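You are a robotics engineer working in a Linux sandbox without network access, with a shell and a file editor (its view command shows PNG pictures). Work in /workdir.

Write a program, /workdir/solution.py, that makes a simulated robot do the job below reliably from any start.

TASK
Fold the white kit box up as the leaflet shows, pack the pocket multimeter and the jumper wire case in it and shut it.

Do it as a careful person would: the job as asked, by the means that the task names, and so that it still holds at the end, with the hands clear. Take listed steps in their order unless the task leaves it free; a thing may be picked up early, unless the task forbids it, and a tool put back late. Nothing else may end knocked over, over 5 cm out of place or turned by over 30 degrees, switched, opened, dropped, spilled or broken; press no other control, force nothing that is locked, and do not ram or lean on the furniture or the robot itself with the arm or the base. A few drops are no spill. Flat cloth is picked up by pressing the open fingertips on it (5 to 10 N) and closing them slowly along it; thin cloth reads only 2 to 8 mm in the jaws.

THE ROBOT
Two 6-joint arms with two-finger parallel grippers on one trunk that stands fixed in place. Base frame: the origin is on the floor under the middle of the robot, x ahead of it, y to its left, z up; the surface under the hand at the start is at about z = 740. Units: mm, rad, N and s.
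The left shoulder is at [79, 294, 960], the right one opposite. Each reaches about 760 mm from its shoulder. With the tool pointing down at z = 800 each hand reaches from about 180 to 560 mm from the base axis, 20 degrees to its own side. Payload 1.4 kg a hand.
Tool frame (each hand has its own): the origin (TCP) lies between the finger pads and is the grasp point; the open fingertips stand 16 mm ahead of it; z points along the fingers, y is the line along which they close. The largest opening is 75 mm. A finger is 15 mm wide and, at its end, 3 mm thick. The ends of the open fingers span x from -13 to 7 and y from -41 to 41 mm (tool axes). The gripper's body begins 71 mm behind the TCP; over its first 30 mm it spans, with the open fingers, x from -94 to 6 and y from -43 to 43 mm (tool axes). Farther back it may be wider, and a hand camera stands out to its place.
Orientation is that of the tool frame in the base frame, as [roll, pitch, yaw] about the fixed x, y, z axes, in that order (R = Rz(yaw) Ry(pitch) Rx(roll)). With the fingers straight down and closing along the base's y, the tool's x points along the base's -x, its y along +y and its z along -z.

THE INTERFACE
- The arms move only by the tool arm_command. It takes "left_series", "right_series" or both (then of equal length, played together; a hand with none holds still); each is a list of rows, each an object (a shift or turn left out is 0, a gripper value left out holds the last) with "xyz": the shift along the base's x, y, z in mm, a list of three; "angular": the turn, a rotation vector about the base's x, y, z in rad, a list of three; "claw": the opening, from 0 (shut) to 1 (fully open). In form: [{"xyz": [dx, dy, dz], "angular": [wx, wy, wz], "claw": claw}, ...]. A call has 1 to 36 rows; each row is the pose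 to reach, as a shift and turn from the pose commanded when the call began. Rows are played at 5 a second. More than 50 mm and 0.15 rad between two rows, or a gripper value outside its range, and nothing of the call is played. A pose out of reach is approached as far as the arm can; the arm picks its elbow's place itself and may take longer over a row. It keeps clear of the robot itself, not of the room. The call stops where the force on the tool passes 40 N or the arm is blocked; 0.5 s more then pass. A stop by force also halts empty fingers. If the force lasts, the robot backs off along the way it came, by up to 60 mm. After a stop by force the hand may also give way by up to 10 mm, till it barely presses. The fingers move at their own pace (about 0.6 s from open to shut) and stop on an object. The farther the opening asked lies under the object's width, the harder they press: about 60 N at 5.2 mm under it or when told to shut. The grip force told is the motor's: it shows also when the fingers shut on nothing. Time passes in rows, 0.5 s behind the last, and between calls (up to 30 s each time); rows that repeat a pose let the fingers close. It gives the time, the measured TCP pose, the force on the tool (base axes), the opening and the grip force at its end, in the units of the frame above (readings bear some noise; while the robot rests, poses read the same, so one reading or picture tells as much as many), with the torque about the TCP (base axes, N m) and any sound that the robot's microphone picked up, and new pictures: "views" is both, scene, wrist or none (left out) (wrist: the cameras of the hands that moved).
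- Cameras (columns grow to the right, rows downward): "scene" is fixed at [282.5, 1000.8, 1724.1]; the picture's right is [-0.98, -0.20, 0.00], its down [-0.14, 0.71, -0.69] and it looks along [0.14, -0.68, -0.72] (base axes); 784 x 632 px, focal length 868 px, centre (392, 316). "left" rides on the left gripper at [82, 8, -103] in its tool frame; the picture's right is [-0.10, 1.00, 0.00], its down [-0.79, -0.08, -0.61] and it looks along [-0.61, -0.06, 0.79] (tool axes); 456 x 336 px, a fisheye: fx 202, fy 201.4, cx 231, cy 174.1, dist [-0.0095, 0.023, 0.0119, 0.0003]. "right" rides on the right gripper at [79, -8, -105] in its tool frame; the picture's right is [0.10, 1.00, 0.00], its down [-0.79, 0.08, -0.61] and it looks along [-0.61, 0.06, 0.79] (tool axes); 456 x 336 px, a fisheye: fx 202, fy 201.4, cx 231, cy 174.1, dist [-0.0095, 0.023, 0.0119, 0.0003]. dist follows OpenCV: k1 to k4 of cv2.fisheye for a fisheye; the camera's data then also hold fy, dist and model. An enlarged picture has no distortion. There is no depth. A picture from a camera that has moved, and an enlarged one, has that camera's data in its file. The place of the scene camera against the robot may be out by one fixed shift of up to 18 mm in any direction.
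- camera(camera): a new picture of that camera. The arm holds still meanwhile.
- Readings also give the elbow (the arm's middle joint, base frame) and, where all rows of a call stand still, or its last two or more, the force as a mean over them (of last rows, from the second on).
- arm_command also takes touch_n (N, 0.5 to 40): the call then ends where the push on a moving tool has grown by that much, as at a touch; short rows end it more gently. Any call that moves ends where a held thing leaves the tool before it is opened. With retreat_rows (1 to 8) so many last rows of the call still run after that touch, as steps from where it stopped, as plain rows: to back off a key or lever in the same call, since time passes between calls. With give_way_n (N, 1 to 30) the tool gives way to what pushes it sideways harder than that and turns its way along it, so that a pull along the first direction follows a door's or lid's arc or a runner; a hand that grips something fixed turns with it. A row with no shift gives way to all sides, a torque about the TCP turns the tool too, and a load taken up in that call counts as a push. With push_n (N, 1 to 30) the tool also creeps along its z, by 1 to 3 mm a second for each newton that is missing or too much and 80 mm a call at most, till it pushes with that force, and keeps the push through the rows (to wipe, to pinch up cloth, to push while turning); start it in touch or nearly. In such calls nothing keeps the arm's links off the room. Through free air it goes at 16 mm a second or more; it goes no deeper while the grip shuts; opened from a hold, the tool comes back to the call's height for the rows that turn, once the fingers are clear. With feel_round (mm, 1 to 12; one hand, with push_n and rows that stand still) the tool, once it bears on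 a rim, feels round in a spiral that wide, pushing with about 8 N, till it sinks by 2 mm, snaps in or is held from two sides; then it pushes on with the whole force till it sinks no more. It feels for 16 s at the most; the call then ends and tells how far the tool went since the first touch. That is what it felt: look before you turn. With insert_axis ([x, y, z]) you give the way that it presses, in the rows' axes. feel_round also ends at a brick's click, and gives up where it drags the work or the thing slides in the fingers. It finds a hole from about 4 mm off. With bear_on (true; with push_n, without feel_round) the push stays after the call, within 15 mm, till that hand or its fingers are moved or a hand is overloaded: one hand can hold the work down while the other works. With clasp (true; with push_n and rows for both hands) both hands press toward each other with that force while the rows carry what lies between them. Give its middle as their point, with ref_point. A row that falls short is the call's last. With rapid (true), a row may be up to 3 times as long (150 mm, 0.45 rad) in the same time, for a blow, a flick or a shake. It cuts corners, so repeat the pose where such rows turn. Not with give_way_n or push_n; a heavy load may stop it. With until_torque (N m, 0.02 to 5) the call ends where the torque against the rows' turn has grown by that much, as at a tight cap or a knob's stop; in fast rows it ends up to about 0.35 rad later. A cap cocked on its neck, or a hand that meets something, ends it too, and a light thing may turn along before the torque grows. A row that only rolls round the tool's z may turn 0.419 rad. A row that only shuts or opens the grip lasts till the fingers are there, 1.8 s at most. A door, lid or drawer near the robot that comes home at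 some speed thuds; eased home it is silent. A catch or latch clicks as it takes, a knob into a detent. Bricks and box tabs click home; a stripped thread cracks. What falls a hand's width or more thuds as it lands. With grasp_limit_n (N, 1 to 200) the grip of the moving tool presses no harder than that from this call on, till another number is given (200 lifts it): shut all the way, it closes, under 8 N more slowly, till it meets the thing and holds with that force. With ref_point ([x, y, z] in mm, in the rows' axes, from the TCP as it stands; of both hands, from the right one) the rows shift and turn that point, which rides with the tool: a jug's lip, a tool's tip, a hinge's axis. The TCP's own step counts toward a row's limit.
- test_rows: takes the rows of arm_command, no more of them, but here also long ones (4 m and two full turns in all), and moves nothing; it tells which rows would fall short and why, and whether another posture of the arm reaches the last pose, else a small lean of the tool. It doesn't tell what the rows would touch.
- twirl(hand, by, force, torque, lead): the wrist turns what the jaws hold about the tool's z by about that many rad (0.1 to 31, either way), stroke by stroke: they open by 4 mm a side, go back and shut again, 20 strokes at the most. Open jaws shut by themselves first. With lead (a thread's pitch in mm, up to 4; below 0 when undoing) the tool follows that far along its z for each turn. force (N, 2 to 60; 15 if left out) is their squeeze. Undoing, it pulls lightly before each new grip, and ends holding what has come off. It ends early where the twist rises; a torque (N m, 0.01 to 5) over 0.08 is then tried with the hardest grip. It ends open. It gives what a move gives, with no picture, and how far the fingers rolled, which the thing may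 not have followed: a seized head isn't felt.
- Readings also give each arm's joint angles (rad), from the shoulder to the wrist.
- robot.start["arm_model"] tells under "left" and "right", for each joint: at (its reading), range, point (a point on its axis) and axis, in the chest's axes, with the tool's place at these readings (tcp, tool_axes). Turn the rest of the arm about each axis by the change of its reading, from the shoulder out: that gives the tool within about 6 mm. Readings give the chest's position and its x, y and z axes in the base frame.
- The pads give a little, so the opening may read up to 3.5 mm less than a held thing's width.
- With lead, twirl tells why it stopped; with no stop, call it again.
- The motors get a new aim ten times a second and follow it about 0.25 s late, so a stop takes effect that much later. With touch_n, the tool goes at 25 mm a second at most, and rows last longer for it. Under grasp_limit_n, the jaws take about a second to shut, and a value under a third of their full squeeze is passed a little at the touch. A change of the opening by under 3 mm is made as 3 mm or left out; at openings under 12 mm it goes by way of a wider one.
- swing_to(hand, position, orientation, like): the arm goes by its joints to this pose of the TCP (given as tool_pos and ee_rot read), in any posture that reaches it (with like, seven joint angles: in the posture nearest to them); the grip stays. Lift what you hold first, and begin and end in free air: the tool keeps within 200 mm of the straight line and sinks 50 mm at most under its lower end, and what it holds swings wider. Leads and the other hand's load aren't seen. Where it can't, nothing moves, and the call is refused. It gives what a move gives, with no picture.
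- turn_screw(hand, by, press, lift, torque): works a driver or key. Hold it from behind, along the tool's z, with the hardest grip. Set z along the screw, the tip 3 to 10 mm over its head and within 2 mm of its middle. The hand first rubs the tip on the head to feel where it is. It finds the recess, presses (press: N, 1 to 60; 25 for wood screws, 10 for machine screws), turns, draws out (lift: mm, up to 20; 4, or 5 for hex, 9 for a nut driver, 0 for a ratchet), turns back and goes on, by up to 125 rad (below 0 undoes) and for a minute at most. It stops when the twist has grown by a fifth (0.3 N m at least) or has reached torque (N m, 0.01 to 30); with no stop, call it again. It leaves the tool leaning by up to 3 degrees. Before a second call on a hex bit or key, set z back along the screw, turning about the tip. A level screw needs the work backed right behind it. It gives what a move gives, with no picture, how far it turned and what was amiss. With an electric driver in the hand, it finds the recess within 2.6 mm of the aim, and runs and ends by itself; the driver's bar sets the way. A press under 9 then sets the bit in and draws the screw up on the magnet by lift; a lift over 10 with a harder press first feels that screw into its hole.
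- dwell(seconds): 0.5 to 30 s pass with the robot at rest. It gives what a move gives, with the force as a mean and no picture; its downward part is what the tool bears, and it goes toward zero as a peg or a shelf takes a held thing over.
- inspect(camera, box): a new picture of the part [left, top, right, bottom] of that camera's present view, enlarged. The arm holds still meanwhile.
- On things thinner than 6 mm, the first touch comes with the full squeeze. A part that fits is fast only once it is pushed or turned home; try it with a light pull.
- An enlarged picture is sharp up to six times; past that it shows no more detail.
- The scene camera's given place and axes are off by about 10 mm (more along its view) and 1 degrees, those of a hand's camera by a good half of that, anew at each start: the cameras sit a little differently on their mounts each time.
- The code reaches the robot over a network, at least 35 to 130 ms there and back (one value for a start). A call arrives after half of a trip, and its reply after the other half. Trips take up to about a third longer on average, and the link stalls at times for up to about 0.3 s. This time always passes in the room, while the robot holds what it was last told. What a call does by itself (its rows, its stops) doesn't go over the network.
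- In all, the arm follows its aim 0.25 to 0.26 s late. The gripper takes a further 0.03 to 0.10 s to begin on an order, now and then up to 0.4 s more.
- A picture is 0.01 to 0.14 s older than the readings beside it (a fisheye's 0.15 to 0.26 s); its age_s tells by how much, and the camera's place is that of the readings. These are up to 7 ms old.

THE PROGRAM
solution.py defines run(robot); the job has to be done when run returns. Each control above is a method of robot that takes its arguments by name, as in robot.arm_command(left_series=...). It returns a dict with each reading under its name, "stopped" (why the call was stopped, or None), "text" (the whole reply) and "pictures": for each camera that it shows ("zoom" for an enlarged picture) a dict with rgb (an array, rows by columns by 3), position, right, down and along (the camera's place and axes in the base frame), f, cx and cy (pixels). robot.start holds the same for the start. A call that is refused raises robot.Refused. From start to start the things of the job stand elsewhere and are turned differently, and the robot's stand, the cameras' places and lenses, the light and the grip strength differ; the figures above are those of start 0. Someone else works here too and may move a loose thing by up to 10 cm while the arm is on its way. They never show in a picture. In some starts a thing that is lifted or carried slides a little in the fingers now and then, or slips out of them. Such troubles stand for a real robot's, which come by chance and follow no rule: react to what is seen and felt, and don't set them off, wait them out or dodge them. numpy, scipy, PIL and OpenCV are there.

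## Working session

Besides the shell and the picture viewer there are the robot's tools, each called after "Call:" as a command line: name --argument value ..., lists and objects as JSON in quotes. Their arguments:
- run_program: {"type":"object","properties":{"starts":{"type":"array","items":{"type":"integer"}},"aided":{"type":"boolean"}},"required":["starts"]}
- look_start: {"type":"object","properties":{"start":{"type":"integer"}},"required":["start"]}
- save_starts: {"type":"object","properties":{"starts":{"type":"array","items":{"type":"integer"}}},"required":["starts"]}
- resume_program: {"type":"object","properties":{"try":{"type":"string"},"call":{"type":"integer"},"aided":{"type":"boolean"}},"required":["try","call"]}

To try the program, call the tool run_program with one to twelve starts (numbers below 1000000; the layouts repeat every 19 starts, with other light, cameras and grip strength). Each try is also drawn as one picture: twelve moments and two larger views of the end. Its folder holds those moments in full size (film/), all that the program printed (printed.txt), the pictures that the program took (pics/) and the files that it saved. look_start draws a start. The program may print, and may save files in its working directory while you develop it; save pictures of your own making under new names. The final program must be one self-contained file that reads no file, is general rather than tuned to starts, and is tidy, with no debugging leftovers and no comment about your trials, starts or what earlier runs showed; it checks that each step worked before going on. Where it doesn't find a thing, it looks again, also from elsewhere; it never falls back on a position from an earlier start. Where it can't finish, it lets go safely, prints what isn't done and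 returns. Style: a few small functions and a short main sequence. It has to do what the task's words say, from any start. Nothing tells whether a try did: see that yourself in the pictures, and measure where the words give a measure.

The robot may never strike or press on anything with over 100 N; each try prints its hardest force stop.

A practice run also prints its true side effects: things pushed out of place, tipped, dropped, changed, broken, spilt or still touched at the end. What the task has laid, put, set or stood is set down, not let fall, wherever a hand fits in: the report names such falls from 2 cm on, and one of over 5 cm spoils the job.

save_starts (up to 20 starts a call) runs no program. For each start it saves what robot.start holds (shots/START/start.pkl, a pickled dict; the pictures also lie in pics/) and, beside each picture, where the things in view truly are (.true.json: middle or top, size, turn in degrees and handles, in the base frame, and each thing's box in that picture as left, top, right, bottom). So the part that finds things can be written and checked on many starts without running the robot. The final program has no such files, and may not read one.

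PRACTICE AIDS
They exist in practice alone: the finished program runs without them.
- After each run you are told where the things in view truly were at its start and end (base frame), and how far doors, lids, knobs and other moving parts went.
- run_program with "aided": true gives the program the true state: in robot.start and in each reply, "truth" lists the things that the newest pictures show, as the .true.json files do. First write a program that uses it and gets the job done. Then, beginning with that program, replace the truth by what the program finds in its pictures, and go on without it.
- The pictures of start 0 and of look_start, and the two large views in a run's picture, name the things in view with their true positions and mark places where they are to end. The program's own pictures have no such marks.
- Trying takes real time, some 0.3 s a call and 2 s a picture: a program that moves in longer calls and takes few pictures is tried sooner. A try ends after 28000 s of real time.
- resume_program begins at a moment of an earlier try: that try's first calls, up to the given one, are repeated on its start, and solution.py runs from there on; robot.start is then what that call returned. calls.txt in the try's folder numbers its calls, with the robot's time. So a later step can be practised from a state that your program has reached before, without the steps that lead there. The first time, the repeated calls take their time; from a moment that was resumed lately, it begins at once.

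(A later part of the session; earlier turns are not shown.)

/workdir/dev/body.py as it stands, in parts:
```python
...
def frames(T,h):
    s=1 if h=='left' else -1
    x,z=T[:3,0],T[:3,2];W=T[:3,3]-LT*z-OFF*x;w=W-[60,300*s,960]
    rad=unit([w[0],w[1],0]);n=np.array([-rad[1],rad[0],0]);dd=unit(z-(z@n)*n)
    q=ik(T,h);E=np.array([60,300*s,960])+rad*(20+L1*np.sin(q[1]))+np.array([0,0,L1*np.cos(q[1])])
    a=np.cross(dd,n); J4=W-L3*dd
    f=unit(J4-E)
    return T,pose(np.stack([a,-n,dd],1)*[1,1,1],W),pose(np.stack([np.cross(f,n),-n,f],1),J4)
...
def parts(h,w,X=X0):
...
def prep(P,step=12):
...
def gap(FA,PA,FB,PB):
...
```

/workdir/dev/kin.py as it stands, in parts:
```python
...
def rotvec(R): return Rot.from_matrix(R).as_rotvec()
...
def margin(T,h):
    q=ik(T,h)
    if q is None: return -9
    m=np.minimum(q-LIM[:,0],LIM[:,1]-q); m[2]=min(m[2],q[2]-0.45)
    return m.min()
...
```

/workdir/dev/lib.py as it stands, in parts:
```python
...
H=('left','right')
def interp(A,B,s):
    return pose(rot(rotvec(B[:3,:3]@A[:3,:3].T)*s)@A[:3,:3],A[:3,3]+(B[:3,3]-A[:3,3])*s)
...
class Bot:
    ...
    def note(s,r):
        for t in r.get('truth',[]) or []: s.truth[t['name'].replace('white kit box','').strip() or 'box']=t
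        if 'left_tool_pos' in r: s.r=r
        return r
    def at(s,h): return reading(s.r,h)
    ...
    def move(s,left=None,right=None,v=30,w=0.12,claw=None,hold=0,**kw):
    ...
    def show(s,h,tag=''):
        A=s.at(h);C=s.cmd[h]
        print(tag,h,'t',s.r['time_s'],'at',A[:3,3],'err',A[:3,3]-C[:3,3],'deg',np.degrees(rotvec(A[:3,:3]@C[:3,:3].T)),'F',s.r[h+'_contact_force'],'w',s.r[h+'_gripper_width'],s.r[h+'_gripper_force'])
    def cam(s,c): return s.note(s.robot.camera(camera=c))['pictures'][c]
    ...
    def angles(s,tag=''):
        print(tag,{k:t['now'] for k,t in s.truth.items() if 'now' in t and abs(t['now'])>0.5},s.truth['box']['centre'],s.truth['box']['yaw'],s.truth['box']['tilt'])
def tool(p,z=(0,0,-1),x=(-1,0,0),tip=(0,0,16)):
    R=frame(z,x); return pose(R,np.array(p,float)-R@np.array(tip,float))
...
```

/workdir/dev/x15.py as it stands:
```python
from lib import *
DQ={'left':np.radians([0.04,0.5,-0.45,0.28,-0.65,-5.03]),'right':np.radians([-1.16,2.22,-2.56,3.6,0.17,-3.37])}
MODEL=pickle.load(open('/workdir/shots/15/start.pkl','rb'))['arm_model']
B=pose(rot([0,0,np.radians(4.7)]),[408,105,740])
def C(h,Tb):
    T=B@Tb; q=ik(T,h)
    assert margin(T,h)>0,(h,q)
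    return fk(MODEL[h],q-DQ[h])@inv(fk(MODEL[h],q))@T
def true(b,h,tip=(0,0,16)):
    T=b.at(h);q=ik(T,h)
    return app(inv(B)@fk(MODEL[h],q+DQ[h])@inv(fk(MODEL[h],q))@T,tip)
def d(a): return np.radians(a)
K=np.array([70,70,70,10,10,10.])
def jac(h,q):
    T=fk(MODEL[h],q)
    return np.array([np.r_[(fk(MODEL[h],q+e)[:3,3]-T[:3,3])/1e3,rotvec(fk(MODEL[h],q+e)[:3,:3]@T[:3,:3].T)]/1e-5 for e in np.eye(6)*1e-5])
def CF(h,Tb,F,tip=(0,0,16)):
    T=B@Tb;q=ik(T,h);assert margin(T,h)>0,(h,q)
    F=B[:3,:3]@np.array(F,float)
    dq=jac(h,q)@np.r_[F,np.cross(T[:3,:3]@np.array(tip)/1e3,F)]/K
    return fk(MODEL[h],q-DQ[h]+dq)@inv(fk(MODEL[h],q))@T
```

```bash
cd /workdir/dev; python3 -c "
import pickle,re,collections
D=pickle.load(open('../runs/011_start15/coll.pkl','rb'))
for k,v in collections.Counter(re.sub(r'[\d.]+ (mm|rad)','N',t) for _,t,_ in D).most_common(14): print(v,k.replace('\n',' // '))
"
```

```text
302 left hand would fall short: row 2 (row 2: the arm would meet the other arm; short by N and N; another posture of the arm reaches the last pose) // right hand would fall short: row 2 (row 2: the arm would meet the other arm; short by N and N; another posture of the arm reaches the last pose)
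291 every row is in reach
22 left hand would fall short: row 2 (row 2: the arm would meet the other arm; short by N and N; another posture of the arm reaches the last pose)
8 left hand would fall short: row 1, 2 (row 1: the arm would meet the robot's body; short by N and N; no clear posture reaches the last pose from here)
6 right hand would fall short: row 1, 2 (row 1: the arm would meet the robot's body; short by N and N; no clear posture reaches the last pose from here)
6 right hand would fall short: row 2 (row 2: the arm would meet the other arm; short by N and N; another posture of the arm reaches the last pose)
2 left hand would fall short: row 2 (row 2: the arm would meet the other arm; short by N and N; another posture of the arm reaches the last pose) // right hand would fall short: row 2 (row 2: the arm would meet the other arm; short by N and N; no clear posture reaches the last pose from here; it does with the tool turned by [0.0, -0.262, 0.052] rad about the base axes)
1 left hand would fall short: row 1, 2 (row 1: the arm would meet the robot's body; short by N and N; no clear posture reaches the last pose from here; it does with the tool turned by [-0.192, 0.14, 0.105] rad about the base axes)
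1 right hand would fall short: row 1, 2 (row 1: the arm would meet the robot's body; short by N and N; no clear posture reaches the last pose from here; it does with the tool turned by [0.314, 0.384, 0.14] rad about the base axes)
1 left hand would fall short: row 2 (row 2: the arm would meet the other arm; short by N and N; another posture of the arm reaches the last pose) // right hand would fall short: row 2 (row 2: the arm would meet the other arm; short by N and N; no clear posture reaches the last pose from here; it does with the tool turned by [-0.035, -0.244, 0.105] rad about the base axes)
1 left hand would fall short: row 2 (row 2: the arm would meet the robot's body; short by N and N; another posture of the arm reaches the last pose) // right hand would fall short: row 1, 2 (row 1: the arm would meet the robot's body; short by N and N; no clear posture reaches the last pose from here; it does with the tool turned by [0.0, 0.244, -0.087] rad about the base axes)
1 left hand would fall short: row 2 (row 2: the arm would meet the other arm; short by N and N; no clear posture reaches the last pose from here; it does with the tool turned by [-0.227, 0.14, 0.0] rad about the base axes) // right hand would fall short: row 2 (row 2: the arm would meet the other arm; short by N and N; another posture of the arm reaches the last pose)
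1 left hand would fall short: row 2 (row 2: the arm would meet the other arm; short by N and N; no clear posture reaches the last pose from here; it does with the tool turned by [-0.175, 0.14, -0.14] rad about the base axes) // right hand would fall short: row 2 (row 2: the arm would meet the other arm; short by N and N; another posture of the arm reaches the last pose)
1 left hand would fall short: row 2 (row 2: the arm would meet the other arm; short by N and N; another posture of the arm reaches the last pose) // right hand would fall short: row 1, 2 (row 1: the arm would meet the robot's body; short by N and N; no clear posture reaches the last pose from here; it does with the tool turned by [-0.227, 0.052, -0.122] rad about the base axes)
```

```bash
cd /workdir; cat > solution.py <<'EOF'
import sys; sys.path.insert(0,'/workdir/dev')
from x15 import *
import time
def run(robot):
    b=Bot(robot)
    rng=np.random.default_rng(2)
    home={'left':tool([330,330,900]),'right':tool([330,-330,900])}
    b.move(**home,v=45)
    def rows(h,P): 
        A=b.cmd[h]
        return [{'xyz':list(map(float,B[:3,3]-A[:3,3])),'angular':list(map(float,rotvec(B[:3,:3]@A[:3,:3].T)))} for B in P]
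    def rnd(h,c,ys):
        s=1 if h=='left' else -1
        while True:
            R=rot(rng.normal(0,.4,3)*[1,1,0]+[-s*.25,0,0])@rot([0,0,rng.uniform(-2.2,2.2)])
            e=c+rng.normal(0,1,3)*[50,0,25]
            P=[tool(e+[0,s*y,0],R@[0,0,-1],R@[-1,0,0]) for y in ys]
            if all(margin(T,h)>.05 for T in P+[interp(P[0],P[-1],.5)]): return P
    out=[]
    for k in range(40):
        if k==20: b.move(left=b.cmd['left'],right=b.cmd['right'],claw=0,hold=4)
        o,h=H if k%2 else H[::-1]
        c=np.array([350,0,850.])
        while True:
            T=rnd(o,c,[0])[0]
            if T[2,3]>830 and T[0,3]<400 and T[2,2]<-.8 and 'every' in robot.test_rows(**{o+'_series':rows(o,[T])})['text']: break
        try: b.move(**{o:T},v=45,w=.14)
        except RuntimeError: b.cmd[o]=b.at(o); b.move(**{o:home[o]},v=45,w=.14); continue
        for j in range(18):
            P=rnd(h,T[:3,3]-[0,0,16],[300,0])
            r=robot.test_rows(**{h+'_series':rows(h,P)})
            out.append((h,P,b.at(o),r['text'],k>=20))
        b.move(**{o:home[o]},v=45,w=.14)
        pickle.dump(out,open('coll.pkl','wb'))
EOF
```

```text
(no output)
```

Call:
run_program --starts '[15]'

```text
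start 15: the program ran to its end; ended at 260 s after 842 calls; force stops 0; side effects: none; picture: runs/012_start15/film.png
truly, at the start (base frame, mm): white kit box middle [408.0, 105.0, 741.0], turned 5.0 degrees; pocket multimeter middle [339.0, -268.0, 751.0], turned -165.0 degrees; white kit box inside top [408.0, 107.0, 743.0], turned 5.0 degrees; jumper wire case middle [467.0, -211.0, 749.0], turned 131.0 degrees; white kit box inner wall middle [421.0, -53.0, 741.0], turned to 0.0 degrees (shut 90.0, open 0.0); white kit box wall top middle [419.0, -26.0, 741.0], turned to -0.0 degrees (shut 90.0, open 0.0); white kit box left front ear middle [297.0, -12.0, 741.0], turned to -0.0 degrees (shut 90.0, open 0.0); white kit box lid flap middle [383.0, 405.0, 741.0], turned to 0.0 degrees (shut 90.0, open 0.0); white kit box front wall middle [417.0, 0.0, 741.0], turned to -0.0 degrees (shut 90.0, open 0.0); white kit box left lid wing middle [281.0, 304.0, 741.0], turned to 0.0 degrees (shut 90.0, open 0.0); white kit box lid middle [391.0, 310.0, 741.0], turned to 0.0 degrees (shut 90.0, open 0.0); white kit box right front ear middle [537.0, 8.0, 741.0], turned to -0.0 degrees (shut 90.0, open 0.0); white kit box left back ear middle [280.0, 200.0, 741.0], turned to 0.0 degrees (shut 90.0, open 0.0); white kit box left side middle [288.0, 95.0, 741.0], turned to 0.0 degrees (shut 90.0, open 0.0); white kit box right lid wing middle [501.0, 322.0, 741.0], turned to 0.0 degrees (shut 90.0, open 0.0); white kit box back wall middle [399.0, 210.0, 741.0], turned to -0.0 degrees (shut 90.0, open 0.0)
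truly, at the end (base frame, mm): white kit box middle [408.0, 105.0, 741.0], turned 5.0 degrees; pocket multimeter middle [339.0, -268.0, 751.0], turned -165.0 degrees; white kit box inside top [408.0, 107.0, 743.0], turned 5.0 degrees; jumper wire case middle [467.0, -211.0, 749.0], turned 131.0 degrees; white kit box left lid wing middle [281.0, 304.0, 741.0], turned to 0.0 degrees (shut 90.0, open 0.0); white kit box lid middle [391.0, 310.0, 741.0], turned to 0.0 degrees (shut 90.0, open 0.0); white kit box lid flap middle [383.0, 405.0, 741.0], turned to 0.0 degrees (shut 90.0, open 0.0); white kit box back wall middle [399.0, 210.0, 741.0], turned to -0.0 degrees (shut 90.0, open 0.0); white kit box left back ear middle [280.0, 200.0, 741.0], turned to 0.0 degrees (shut 90.0, open 0.0); white kit box right lid wing middle [501.0, 322.0, 741.0], turned to 0.0 degrees (shut 90.0, open 0.0); white kit box right back ear middle [519.0, 220.0, 741.0], turned to 0.0 degrees (shut 90.0, open 0.0); white kit box left side middle [288.0, 95.0, 741.0], turned to 0.0 degrees (shut 90.0, open 0.0); white kit box inner wall middle [421.0, -53.0, 741.0], turned to 0.0 degrees (shut 90.0, open 0.0); white kit box right side middle [528.0, 115.0, 741.0], turned to 0.0 degrees (shut 90.0, open 0.0); white kit box wall top middle [419.0, -26.0, 741.0], turned to -0.0 degrees (shut 90.0, open 0.0); white kit box left front ear middle [297.0, -12.0, 741.0], turned to -0.0 degrees (shut 90.0, open 0.0)
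truly, parts that move: white kit box inner wall turns from 90 (shut) to 0 (open) degrees: 0 at the start, 0 to 0 on the way, 0 at the end; white kit box wall top turns from 90 (shut) to 0 (open) degrees: -0 at the start, -0 to -0 on the way, -0 at the end; white kit box left front ear turns from 90 (shut) to 0 (open) degrees: -0 at the start, -0 to -0 on the way, -0 at the end; white kit box lid flap turns from 90 (shut) to 0 (open) degrees: 0 at the start, 0 to 0 on the way, 0 at the end; white kit box front wall turns from 90 (shut) to 0 (open) degrees: -0 at the start, -0 to -0 on the way, -0 at the end; white kit box left lid wing turns from 90 (shut) to 0 (open) degrees: 0 at the start, 0 to 0 on the way, 0 at the end; white kit box lid turns from 90 (shut) to 0 (open) degrees: 0 at the start, 0 to 0 on the way, 0 at the end; white kit box right front ear turns from 90 (shut) to 0 (open) degrees: -0 at the start, -0 to -0 on the way, -0 at the end
```

```bash
cd /workdir/dev; cat > collfit2.py <<'EOF'
from x15 import *
import re,body
from body import *
from collections import defaultdict
np.set_printoptions(precision=0)
D=pickle.load(open('../runs/012_start15/coll.pkl','rb'))
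S=[]
for h,P,O,t,shut in D:
    o='left' if h=='right' else 'right'
    m=re.findall(r'fall short: row (\d) \(row \d: ([^;]*); short by ([\d.]+) mm',t)
    if 'every' in t: S.append((0,shut,{h:frames(P[1],h),o:frames(O,o)}))
    elif m and m[0][0]=='2' and 'other arm' in m[0][1]:
        S.append((1,shut,{h:frames(interp(P[1],P[0],float(m[0][2])/300),h),o:frames(O,o)}))
PP={(h,s):prep(parts(h,0 if s else 75)) for h in H for s in (0,1)}
for kind in (1,0):
    acc=defaultdict(list)
    for k,shut,F in S:
        if k!=kind: continue
        g=gap(F['left'],PP['left',shut],F['right'],PP['right',shut])
        if kind or g[0]<0: acc[tuple(sorted(g[1:]))].append(g[0])
    for k in sorted(acc): print(k,len(acc[k]),np.percentile(acc[k],[0,10,25,50,75,90,100]))
    print()
EOF
python3 collfit2.py
```

```text
('cam', 'heel') 3 [-10.  -9.  -7.  -5.  -4.  -3.  -3.]
('cam', 'm4') 1 [9. 9. 9. 9. 9. 9. 9.]
('cam', 'm5') 34 [-12.  -5.  -2.  -0.   3.   5.  11.]
('cam', 'motor') 27 [-22. -22. -16. -11.  -6.  -2.   9.]
('cam', 'plate') 3 [-8. -7. -4.  0.  4.  6.  8.]
('cam', 'plug') 2 [-10.  -8.  -6.  -3.   0.   2.   4.]
('cam', 'stalk') 3 [-9. -9. -8. -6. -1.  2.  4.]
('finger', 'finger') 4 [-5. -4. -3. -0.  2.  3.  4.]
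('finger', 'heel') 17 [-10. -10. -10.  -8.  -2.   0.   5.]
('finger', 'plate') 8 [-8. -8. -7. -7. -6. -1.  5.]
('fore', 'm4') 2 [2. 3. 3. 3. 3. 4. 4.]
('fore', 'm5') 1 [-0. -0. -0. -0. -0. -0. -0.]
('heel', 'heel') 79 [-11. -10.  -9.  -9.  -6.   3.   7.]
('heel', 'm4') 1 [12. 12. 12. 12. 12. 12. 12.]
('heel', 'm5') 6 [ 5.  5.  5.  6.  7.  8. 10.]
('heel', 'motor') 23 [-22. -20. -14. -12. -11. -10.  -5.]
('heel', 'plate') 107 [-10. -10.  -9.  -7.  -2.   2.  10.]
('heel', 'plug') 7 [-11. -11. -10.  -7.  -6.  -4.  -2.]
('heel', 'stalk') 1 [-3. -3. -3. -3. -3. -3. -3.]
('link4', 'm5') 9 [-6. -4. -3.  6.  8. 10. 11.]
('m4', 'm5') 12 [ 5.  7. 12. 14. 16. 18. 20.]
('m5', 'm5') 49 [ 3.  4.  6.  7.  9.  9. 11.]
('m5', 'motor') 6 [ 1.  4.  7.  8. 10. 11. 12.]
('m5', 'plate') 16 [-7. -2.  1.  3.  6.  8.  9.]
('m5', 'plug') 6 [2. 3. 4. 5. 6. 7. 8.]
('m5', 'stalk') 4 [-1.  0.  2.  5.  7.  8.  9.]
('motor', 'plate') 8 [-17. -13. -12. -11. -10.  -5.   5.]
('motor', 'stalk') 1 [-13. -13. -13. -13. -13. -13. -13.]
('plate', 'plate') 53 [-8. -8. -8. -6.  1.  6.  8.]
('plate', 'plug') 4 [-8. -7. -5. -0.  4.  5.  6.]
('plate', 'stalk') 3 [-8. -8. -8. -8. -4. -2. -0.]
('plug', 'stalk') 2 [-3. -3. -2. -1. -0.  0.  1.]

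('cam', 'heel') 3 [-8. -7. -7. -7. -7. -7. -6.]
('cam', 'motor') 7 [-24. -22. -20. -14. -11.  -7.  -3.]
('cam', 'plate') 4 [-10.  -9.  -8.  -7.  -6.  -6.  -6.]
('cam', 'plug') 3 [-11. -11. -11. -11.  -9.  -8.  -7.]
('finger', 'finger') 9 [-5. -3. -3. -2. -1. -1. -0.]
('finger', 'heel') 11 [-10. -10. -10.  -9.  -9.  -8.  -1.]
('finger', 'plate') 3 [-8. -8. -7. -6. -5. -5. -4.]
('fore', 'link4') 1 [-13. -13. -13. -13. -13. -13. -13.]
('fore', 'm5') 1 [-3. -3. -3. -3. -3. -3. -3.]
('heel', 'heel') 35 [-11. -10. -10.  -9.  -8.  -7.  -0.]
('heel', 'motor') 6 [-25. -23. -20. -17. -13. -11. -11.]
('heel', 'plate') 38 [-11. -10.  -9.  -8.  -7.  -4.  -0.]
('heel', 'plug') 1 [-9. -9. -9. -9. -9. -9. -9.]
('heel', 'stalk') 5 [-10.  -9.  -8.  -7.  -3.  -3.  -2.]
('plate', 'plate') 11 [-8. -8. -7. -6. -5. -4. -1.]
('plate', 'stalk') 2 [-6. -6. -6. -6. -5. -5. -5.]
('plug', 'stalk') 1 [-6. -6. -6. -6. -6. -6. -6.]
('stalk', 'stalk') 1 [-0. -0. -0. -0. -0. -0. -0.]
```

```bash
cd /workdir; cat > solution.py <<'EOF'
import sys; sys.path.insert(0,'/workdir/dev')
from x15 import *
def run(robot):
    b=Bot(robot); b.scene=robot.start['pictures']['scene']
    W=62
    def Lh(phi,z=3,f=0,at=W/2,u=-86):
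        a=-d(phi)
        T=tool([u,0,z],(np.sin(a),0,-np.cos(a)),(0,1,0),tip=(-1,W/2,16))
        return CF('left',T,(0,0,-f),(-1,at,16))
    def see(tag): b.cam('left'); b.angles(tag)
    b.move(left=Lh(-3,80),v=45,claw=W/75)
    b.move(left=[Lh(-3,10),Lh(-3,3),Lh(-3,3,10,10),Lh(-3,3,22,W/2-4)],v=8,w=.04)
    b.move(left=b.cmd['left'],claw=0,hold=8,grasp_limit_n=10)
    b.move(left=[Lh(p,3,22) for p in (10,20,30,35)],v=6,w=.03,hold=2); b.show('left'); see('pinched')
    b.move(left=b.cmd['left'],claw=1,hold=4); see('released')
    b.move(left=[Lh(35,3,0),Lh(35,60,0),Lh(0,80,0,u=-120)],v=20)
    def Rh(z,f=0): return CF('right',tool([50,-50,z],(0.0,0.7,-1),(-1,-.3,0)),(0,0,-f))
    a=d(40); tip=(-1,-37.5,16)
    def P(u,z): return C('left',tool([u,40,z],(np.sin(a),0,-np.cos(a)),(0,1,0),tip=tip))
    b.move(left=P(-160,60),v=45); see('rest')
    b.move(right=Rh(60),claw=0,v=45,grasp_limit_n=200)
    b.move(right=[Rh(10),Rh(4),Rh(4,15)],v=10,hold=2)
    b.move(left=[P(-155,10),P(-152,4)],v=15)
    b.move(left=[P(-135,5),P(-128,12)],v=3); see('under')
    def arc(t,r=33): return P(-96.6-r*np.cos(d(t))-1.5*np.sin(d(t)),1.5+r*np.sin(d(t))-1.5*np.cos(d(t)))
    last=25
    for t in (60,90,90,120,140,165,165):
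        b.move(left=[arc(x) for x in np.arange(last,t+1,5)],v=6,hold=2); b.show('left',t); print(b.r['left_mean force']); see(f'push {t}')
        last=max(10,t-65)
        b.move(left=[arc(x) for x in np.arange(t,last-1,-5)],v=6,hold=2); see(f'back')
        if t in (90,165): b.note(robot.dwell(seconds=20)); see('waited')
EOF
```

```text
(no output)
```

Call:
run_program --starts '[15]' --aided true

```text
start 15: the program ran to its end; ended at 176 s after 51 calls; force stops 0; side effects: kit box is still touched; kit box left side is still touched; picture: runs/013_start15/film.png
truly, at the start (base frame, mm): white kit box middle [408.0, 105.0, 741.0], turned 5.0 degrees; pocket multimeter middle [339.0, -268.0, 751.0], turned -165.0 degrees; white kit box inside top [408.0, 107.0, 743.0], turned 5.0 degrees; jumper wire case middle [467.0, -211.0, 749.0], turned 131.0 degrees; white kit box inner wall middle [421.0, -53.0, 741.0], turned to 0.0 degrees (shut 90.0, open 0.0); white kit box wall top middle [419.0, -26.0, 741.0], turned to -0.0 degrees (shut 90.0, open 0.0); white kit box left front ear middle [297.0, -12.0, 741.0], turned to -0.0 degrees (shut 90.0, open 0.0); white kit box lid flap middle [383.0, 405.0, 741.0], turned to 0.0 degrees (shut 90.0, open 0.0); white kit box front wall middle [417.0, 0.0, 741.0], turned to -0.0 degrees (shut 90.0, open 0.0); white kit box left lid wing middle [281.0, 304.0, 741.0], turned to 0.0 degrees (shut 90.0, open 0.0); white kit box lid middle [391.0, 310.0, 741.0], turned to 0.0 degrees (shut 90.0, open 0.0); white kit box right front ear middle [537.0, 8.0, 741.0], turned to -0.0 degrees (shut 90.0, open 0.0); white kit box left back ear middle [280.0, 200.0, 741.0], turned to 0.0 degrees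 (shut 90.0, open 0.0); white kit box left side middle [288.0, 95.0, 741.0], turned to 0.0 degrees (shut 90.0, open 0.0); white kit box right lid wing middle [501.0, 322.0, 741.0], turned to 0.0 degrees (shut 90.0, open 0.0); white kit box back wall middle [399.0, 210.0, 741.0], turned to -0.0 degrees (shut 90.0, open 0.0)
truly, at the end (base frame, mm): white kit box middle [416.0, 111.0, 743.0], turned 0.0 degrees; white kit box inside top [416.0, 113.0, 744.0], turned 0.0 degrees; white kit box left side middle [304.0, 112.0, 762.0], turned to 48.8 degrees (shut 90.0, open 0.0); white kit box front wall middle [416.0, 6.0, 743.0], turned to 0.2 degrees (shut 90.0, open 0.0); white kit box left back ear middle [305.0, 216.0, 762.0], turned to 0.0 degrees (shut 90.0, open 0.0); white kit box right front ear middle [536.0, 3.0, 742.0], turned to 0.1 degrees (shut 90.0, open 0.0); white kit box wall top middle [416.0, -21.0, 743.0], turned to -0.0 degrees (shut 90.0, open 0.0); white kit box right side middle [536.0, 111.0, 742.0], turned to 1.5 degrees (shut 90.0, open 0.0); white kit box inner wall middle [416.0, -47.0, 743.0], turned to -0.0 degrees (shut 90.0, open 0.0); white kit box back wall middle [417.0, 216.0, 743.0], turned to 0.1 degrees (shut 90.0, open 0.0); white kit box left front ear middle [304.0, 4.0, 762.0], turned to 0.0 degrees (shut 90.0, open 0.0); white kit box left lid wing middle [307.0, 320.0, 744.0], turned to 0.0 degrees (shut 90.0, open 0.0); white kit box right back ear middle [537.0, 215.0, 742.0], turned to 0.0 degrees (shut 90.0, open 0.0); white kit box lid middle [417.0, 316.0, 743.0], turned to -0.2 degrees (shut 90.0, open 0.0); white kit box right lid wing middle [527.0, 319.0, 742.0], turned to 0.7 degrees (shut 90.0, open 0.0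); white kit box lid flap middle [418.0, 412.0, 743.0], turned to -0.0 degrees (shut 90.0, open 0.0)
truly, parts that move: white kit box inner wall turns from 90 (shut) to 0 (open) degrees: 0 at the start, 0 to 0 on the way, -0 at the end; white kit box wall top turns from 90 (shut) to 0 (open) degrees: -0 at the start, -0 to -0 on the way, -0 at the end; white kit box left front ear turns from 90 (shut) to 0 (open) degrees: -0 at the start, -0 to 0.1 on the way, 0 at the end; white kit box lid flap turns from 90 (shut) to 0 (open) degrees: 0 at the start, 0 to 0 on the way, -0 at the end; white kit box front wall turns from 90 (shut) to 0 (open) degrees: -0 at the start, -0 to 0.2 on the way, 0.2 at the end; white kit box left lid wing turns from 90 (shut) to 0 (open) degrees: 0 at the start, 0 to 0 on the way, 0 at the end; white kit box lid turns from 90 (shut) to 0 (open) degrees: 0 at the start, -0.2 to 0 on the way, -0.2 at the end; white kit box right front ear turns from 90 (shut) to 0 (open) degrees: -0 at the start, -0 to 0.2 on the way, 0.1 at the end
 left t 20.3 at [298.4 100.7 770.3] err [-31.8  11.4  61.1] deg [5.6 9.5 3.4] F [2.2, -2.3, 20.2] w 43.4 7.9
pinched {'left side': 38.9} [407.0, 105.0, 741.0] 5.0 0
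released {'left side': 18.0} [407.0, 105.0, 741.0] 5.0 0
rest {'left side': 18.0} [408.0, 105.0, 741.0] 5.0 0
under {'left side': 21.6} [408.0, 105.0, 741.0] 5.0 0
60 left t 40.3 at [295.1 141.1 794.9] err [-11.4   1.4 -10.5] deg [-0.3  2.8 -0.5] F [-1.4, -0.9, -2.7] w 75.0 0.5
[-1.85, -0.35, -4.18]
push 60 {'left side': 37.4} [408.0, 106.0, 742.0] 5.0 0
back {'left side': 20.3} [408.0, 106.0, 741.0] 5.0 0
90 left t 48.0 at [304.2 148.6 796.4] err [-18.5   7.5 -14.2] deg [ 1.2  4.7 -0.8] F [-4.6, -0.6, -1.2] w 75.0 0.3
[-4.63, 0.44, -1.33]
push 90 {'left side': 42.8} [411.0, 109.0, 741.0] 2.0 0
back {'left side': 24.0} [411.0, 109.0, 741.0] 2.0 0
waited {'left side': 23.9} [411.0, 109.0, 741.0] 2.0 0
90 left t 76.3 at [304.5 145.3 797.1] err [-18.2   4.2 -13.5] deg [ 0.7  4.7 -0.9] F [-4.8, 1.2, -1.2] w 75.0 0.4
[-5.36, 0.73, -0.5]
push 90 {'left side': 42.8} [411.0, 109.0, 741.0] 2.0 0
back {'left side': 23.6} [412.0, 110.0, 741.0] 2.0 0
waited {'left side': 23.6} [412.0, 110.0, 741.0] 2.0 0
120 left t 105.9 at [318.  150.  792.9] err [-21.2   7.5 -14.1] deg [ 1.5  5.5 -1.1] F [-4.3, 1.0, -0.4] w 75.0 0.3
[-5.55, 0.75, 0.72]
push 120 {'left side': 50.6} [413.0, 111.0, 741.0] 1.0 0
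back {'left side': 37.6} [414.0, 111.0, 741.0] 1.0 0
140 left t 114.4 at [325.8 151.2 785.4] err [-22.5   8.  -14.7] deg [ 1.5  5.6 -1.4] F [-5.7, 0.4, -0.7] w 75.0 0.6
[-5.34, 0.4, 0.54]
push 140 {'left side': 51.4} [414.0, 112.0, 741.0] 0.0 0
back {'left side': 45.3, 'right side': 1.0} [414.0, 111.0, 741.0] 0.0 0
165 left t 123.1 at [333.5 150.8 776.6] err [-21.9   7.  -11.3] deg [ 1.8  5.2 -1.4] F [-5.0, 0.4, 2.1] w 75.0 0.1
[-5.94, 0.08, 3.17]
push 165 {'left side': 51.5, 'right side': 1.0} [415.0, 111.0, 741.0] 0.0 0
back {'left side': 48.5, 'right side': 1.6} [415.0, 111.0, 743.0] 0.0 1
waited {'left side': 48.7, 'right side': 1.5} [415.0, 111.0, 743.0] 0.0 1
165 left t 151.5 at [334.8 151.9 776.8] err [-20.6   8.1 -11.1] deg [ 2.   5.1 -1.5] F [-5.8, 1.7, 1.3] w 75.0 0.2
[-6.69, 1.29, 3.16]
push 165 {'left side': 51.3, 'right side': 1.4} [416.0, 112.0, 741.0] 0.0 0
back {'left side': 48.8, 'right side': 1.5} [416.0, 111.0, 743.0] 0.0 1
waited {'left side': 48.8, 'right side': 1.5} [416.0, 111.0, 743.0] 0.0 1
```

```bash
cd /workdir; cat $(ls -d runs/* | tail -1)/printed.txt
```

```text
 left t 20.3 at [298.4 100.7 770.3] err [-31.8  11.4  61.1] deg [5.6 9.5 3.4] F [2.2, -2.3, 20.2] w 43.4 7.9
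pinched {'left side': 38.9} [407.0, 105.0, 741.0] 5.0 0
released {'left side': 18.0} [407.0, 105.0, 741.0] 5.0 0
rest {'left side': 18.0} [408.0, 105.0, 741.0] 5.0 0
under {'left side': 21.6} [408.0, 105.0, 741.0] 5.0 0
60 left t 40.3 at [295.1 141.1 794.9] err [-11.4   1.4 -10.5] deg [-0.3  2.8 -0.5] F [-1.4, -0.9, -2.7] w 75.0 0.5
[-1.85, -0.35, -4.18]
push 60 {'left side': 37.4} [408.0, 106.0, 742.0] 5.0 0
back {'left side': 20.3} [408.0, 106.0, 741.0] 5.0 0
90 left t 48.0 at [304.2 148.6 796.4] err [-18.5   7.5 -14.2] deg [ 1.2  4.7 -0.8] F [-4.6, -0.6, -1.2] w 75.0 0.3
[-4.63, 0.44, -1.33]
push 90 {'left side': 42.8} [411.0, 109.0, 741.0] 2.0 0
back {'left side': 24.0} [411.0, 109.0, 741.0] 2.0 0
waited {'left side': 23.9} [411.0, 109.0, 741.0] 2.0 0
90 left t 76.3 at [304.5 145.3 797.1] err [-18.2   4.2 -13.5] deg [ 0.7  4.7 -0.9] F [-4.8, 1.2, -1.2] w 75.0 0.4
[-5.36, 0.73, -0.5]
push 90 {'left side': 42.8} [411.0, 109.0, 741.0] 2.0 0
back {'left side': 23.6} [412.0, 110.0, 741.0] 2.0 0
waited {'left side': 23.6} [412.0, 110.0, 741.0] 2.0 0
120 left t 105.9 at [318.  150.  792.9] err [-21.2   7.5 -14.1] deg [ 1.5  5.5 -1.1] F [-4.3, 1.0, -0.4] w 75.0 0.3
[-5.55, 0.75, 0.72]
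push 120 {'left side': 50.6} [413.0, 111.0, 741.0] 1.0 0
back {'left side': 37.6} [414.0, 111.0, 741.0] 1.0 0
140 left t 114.4 at [325.8 151.2 785.4] err [-22.5   8.  -14.7] deg [ 1.5  5.6 -1.4] F [-5.7, 0.4, -0.7] w 75.0 0.6
[-5.34, 0.4, 0.54]
push 140 {'left side': 51.4} [414.0, 112.0, 741.0] 0.0 0
back {'left side': 45.3, 'right side': 1.0} [414.0, 111.0, 741.0] 0.0 0
165 left t 123.1 at [333.5 150.8 776.6] err [-21.9   7.  -11.3] deg [ 1.8  5.2 -1.4] F [-5.0, 0.4, 2.1] w 75.0 0.1
[-5.94, 0.08, 3.17]
push 165 {'left side': 51.5, 'right side': 1.0} [415.0, 111.0, 741.0] 0.0 0
back {'left side': 48.5, 'right side': 1.6} [415.0, 111.0, 743.0] 0.0 1
waited {'left side': 48.7, 'right side': 1.5} [415.0, 111.0, 743.0] 0.0 1
165 left t 151.5 at [334.8 151.9 776.8] err [-20.6   8.1 -11.1] deg [ 2.   5.1 -1.5] F [-5.8, 1.7, 1.3] w 75.0 0.2
[-6.69, 1.29, 3.16]
push 165 {'left side': 51.3, 'right side': 1.4} [416.0, 112.0, 741.0] 0.0 0
back {'left side': 48.8, 'right side': 1.5} [416.0, 111.0, 743.0] 0.0 1
waited {'left side': 48.8, 'right side': 1.5} [416.0, 111.0, 743.0] 0.0 1
```

```bash
cd /workdir; ls; ls dev runs; cat dev/kin.py dev/lib.py
```

```text
all_scene.png
dev
geo.py
m.png
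mont.py
pics
rect.png
rect.py
runs
shots
solution.py
start0
dev:
__pycache__
body.py
cal.py
collfit.py
collfit2.py
d5.pkl
fit0.py
kin.py
lib.py
model.py
refine.py
spheres.pkl
stiff.py
x15.py

runs:
002_start0
003_start15
004_start14
005_start15
006_start15
007_start15
008_start15
009_start15
010_start15
011_start15
012_start15
013_start15
import numpy as np
from scipy.spatial.transform import Rotation as Rot
def rot(v): return Rot.from_rotvec(v).as_matrix()
def rotvec(R): return Rot.from_matrix(R).as_rotvec()
def pose(R=np.eye(3),p=(0,0,0)):
    T=np.eye(4);T[:3,:3]=R;T[:3,3]=p;return T
def inv(T):
    R=T[:3,:3].T; return pose(R,-R@T[:3,3])
def turn(axis,ang,pt=(0,0,0)):
    R=rot(np.array(axis,float)*ang); pt=np.array(pt,float); return pose(R,pt-R@pt)
def app(T,p): return np.asarray(p)@T[:3,:3].T+T[:3,3]
def unit(v): v=np.asarray(v,float); return v/np.linalg.norm(v)
def frame(z,x):
    z=unit(z);x=np.array(x,float);x=unit(x-z*(x@z));return np.stack([x,np.cross(z,x),z],1)
def reading(r,h): return pose(Rot.from_euler('xyz',r[h+'_ee_rot']).as_matrix(),r[h+'_tool_pos'])
# geometry of the arm
L1,L2,L3,LT,OFF=264.0,252.2,74.1,166.0,44.5
def ik(T,h):
    """joint angles [j1,j2,j3,j4,j5,j6] (reading convention) or None"""
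    s=1 if h=='left' else -1
    x,z=T[:3,0],T[:3,2]
    W=T[:3,3]-LT*z-OFF*x-np.array([60,300*s,960.])
    az=np.arctan2(W[1],W[0]); rad=np.array([np.cos(az),np.sin(az),0]); n=np.array([-rad[1],rad[0],0])
    zn=z@n; d=unit(z-zn*n)   # direction of link 4
    pitch=np.arctan2(d@rad,d[2])%(2*np.pi)
    P=W-L3*d; r=P@rad-20; zz=P[2]
    D=np.hypot(r,zz)
    c=(D*D-L1*L1-L2*L2)/(2*L1*L2)
    if abs(c)>1: return None
    e=np.arccos(c)
    j2=np.arctan2(r,zz)-np.arctan2(L2*np.sin(e),L1+L2*np.cos(e))
    j3=e+np.arctan2(60,245)
    j4=pitch-j2-j3
    j5=np.pi/2+np.arcsin(zn)*(-s)*SG
    x0=np.cross(n,d) # radial inward when tool is down
    y0=np.cross(z,x0)
    j6=np.arctan2(x@y0,x@x0)*(-s)
    return np.array([-s*az,j2,j3,j4,j5,j6])
SG=-1
LIM=np.array([[-2.583,3.019],[-1.536,2.059],[0.035,3.054],[-1.536,1.536],[0.035,3.107],[-2.059,2.059]])
def margin(T,h):
    q=ik(T,h)
    if q is None: return -9
    m=np.minimum(q-LIM[:,0],LIM[:,1]-q); m[2]=min(m[2],q[2]-0.45)
    return m.min()
def fk(model,q,links=False):
    T=np.eye(4);out=[]
    for i,j in enumerate([0,1,3,4,5,6]):
        T=T@turn(unit(model['axis'][j]),q[i]-model['at'][j],model['point'][j]); out.append(T)
    U,_,V=np.linalg.svd(np.array(model['tool_axes']).T)
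    return pose(p=(0,0,960))@T@pose(U@V,model['tcp'])
if __name__=='__main__':
    import pickle
    np.set_printoptions(suppress=True,precision=3)
    st=pickle.load(open('../shots/3/start.pkl','rb'))
    for h in ['left','right']:
        m=st['arm_model'][h]
        print(ik(reading(st,h),h),st[h+'_joint angles'])
        for k in range(3):
            q=np.array([.3,.6,1.7,.7,1.57,0])+np.random.uniform(-.5,.5,6)
            print(q,ik(fk(m,q),h)-q)
import numpy as np, pickle
from kin import *
np.set_printoptions(suppress=True,precision=1,linewidth=200)
H=('left','right')
def interp(A,B,s):
    return pose(rot(rotvec(B[:3,:3]@A[:3,:3].T)*s)@A[:3,:3],A[:3,3]+(B[:3,3]-A[:3,3])*s)
def steps(A,B,v,w):
    return max(1,int(np.ceil(max(np.linalg.norm(B[:3,3]-A[:3,3])/v,np.linalg.norm(rotvec(B[:3,:3]@A[:3,:3].T))/w))))
class Bot:
    def __init__(s,robot):
        s.robot=robot; s.r=robot.start; s.cmd={h:reading(s.r,h) for h in H}; s.truth={}; s.note(s.r); s.log=[]
    def note(s,r):
        for t in r.get('truth',[]) or []: s.truth[t['name'].replace('white kit box','').strip() or 'box']=t
        if 'left_tool_pos' in r: s.r=r
        return r
    def at(s,h): return reading(s.r,h)
    def dense(s,h,path,v,w):
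        out=[];A=s.cmd[h]
        for B in path:
            n=steps(A,B,v,w); out+=[interp(A,B,(i+1)/n) for i in range(n)]; A=B
        return out
    def move(s,left=None,right=None,v=30,w=0.12,claw=None,hold=0,**kw):
        P={h:s.dense(h,p if isinstance(p,list) else [p],v,w) for h,p in (('left',left),('right',right)) if p is not None}
        n=max(map(len,P.values()))+hold
        for h in P: P[h]+= [P[h][-1]]*(n-len(P[h]))
        views=kw.pop('views',None)
        for i in range(0,n,36):
            a={}
            for h in P:
                A=s.cmd[h]
                a[h+'_series']=[{'xyz':list(map(float,B[:3,3]-A[:3,3])),'angular':list(map(float,rotvec(B[:3,:3]@A[:3,:3].T)))} for B in P[h][i:i+36]]
                if claw is not None:
                    c=claw[h] if isinstance(claw,dict) else claw
                    for row in a[h+'_series']: row['claw']=c
            if views and i+36>=n: a['views']=views
            r=s.note(s.robot.arm_command(**a,**kw))
            for h in P: s.cmd[h]=P[h][i:i+36][-1]
            s.log.append(({k:v for k,v in r.items() if k not in('pictures','text')},{h:s.cmd[h].copy() for h in H})); pickle.dump(s.log,open('log.pkl','wb'))
            if 'out of reach' in r['text']: raise RuntimeError([l for l in r['text'].split('\n') if 'reach' in l])
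            if r['stopped']:
                print('STOPPED',r['stopped'])
                for h in P: s.cmd[h]=s.at(h)
                break
        extra=[l for l in r['text'].split('\n') if not l.startswith(('time_s','left_','right_','chest','left joints','right joints'))]
        if extra: print('  TEXT',extra)
        return r
    def show(s,h,tag=''):
        A=s.at(h);C=s.cmd[h]
        print(tag,h,'t',s.r['time_s'],'at',A[:3,3],'err',A[:3,3]-C[:3,3],'deg',np.degrees(rotvec(A[:3,:3]@C[:3,:3].T)),'F',s.r[h+'_contact_force'],'w',s.r[h+'_gripper_width'],s.r[h+'_gripper_force'])
    def cam(s,c): return s.note(s.robot.camera(camera=c))['pictures'][c]
    def zoom(s,c,box): return s.note(s.robot.inspect(camera=c,box=[int(b) for b in box]))['pictures']['zoom']
    def look(s,p,size=150):
        c=s.scene; d=np.array(p)-c['position']; z=d@c['along']
        x,y=d@c['right']/z*c['f']+c['cx'],d@c['down']/z*c['f']+c['cy']; k=size/z*c['f']
        return s.zoom('scene',[max(0,x-k),max(0,y-.8*k),min(784,x+k),min(632,y+.8*k)])
    def angles(s,tag=''):
        print(tag,{k:t['now'] for k,t in s.truth.items() if 'now' in t and abs(t['now'])>0.5},s.truth['box']['centre'],s.truth['box']['yaw'],s.truth['box']['tilt'])
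def tool(p,z=(0,0,-1),x=(-1,0,0),tip=(0,0,16)):
    R=frame(z,x); return pose(R,np.array(p,float)-R@np.array(tip,float))
def shift(T,d): return pose(p=d)@T
```

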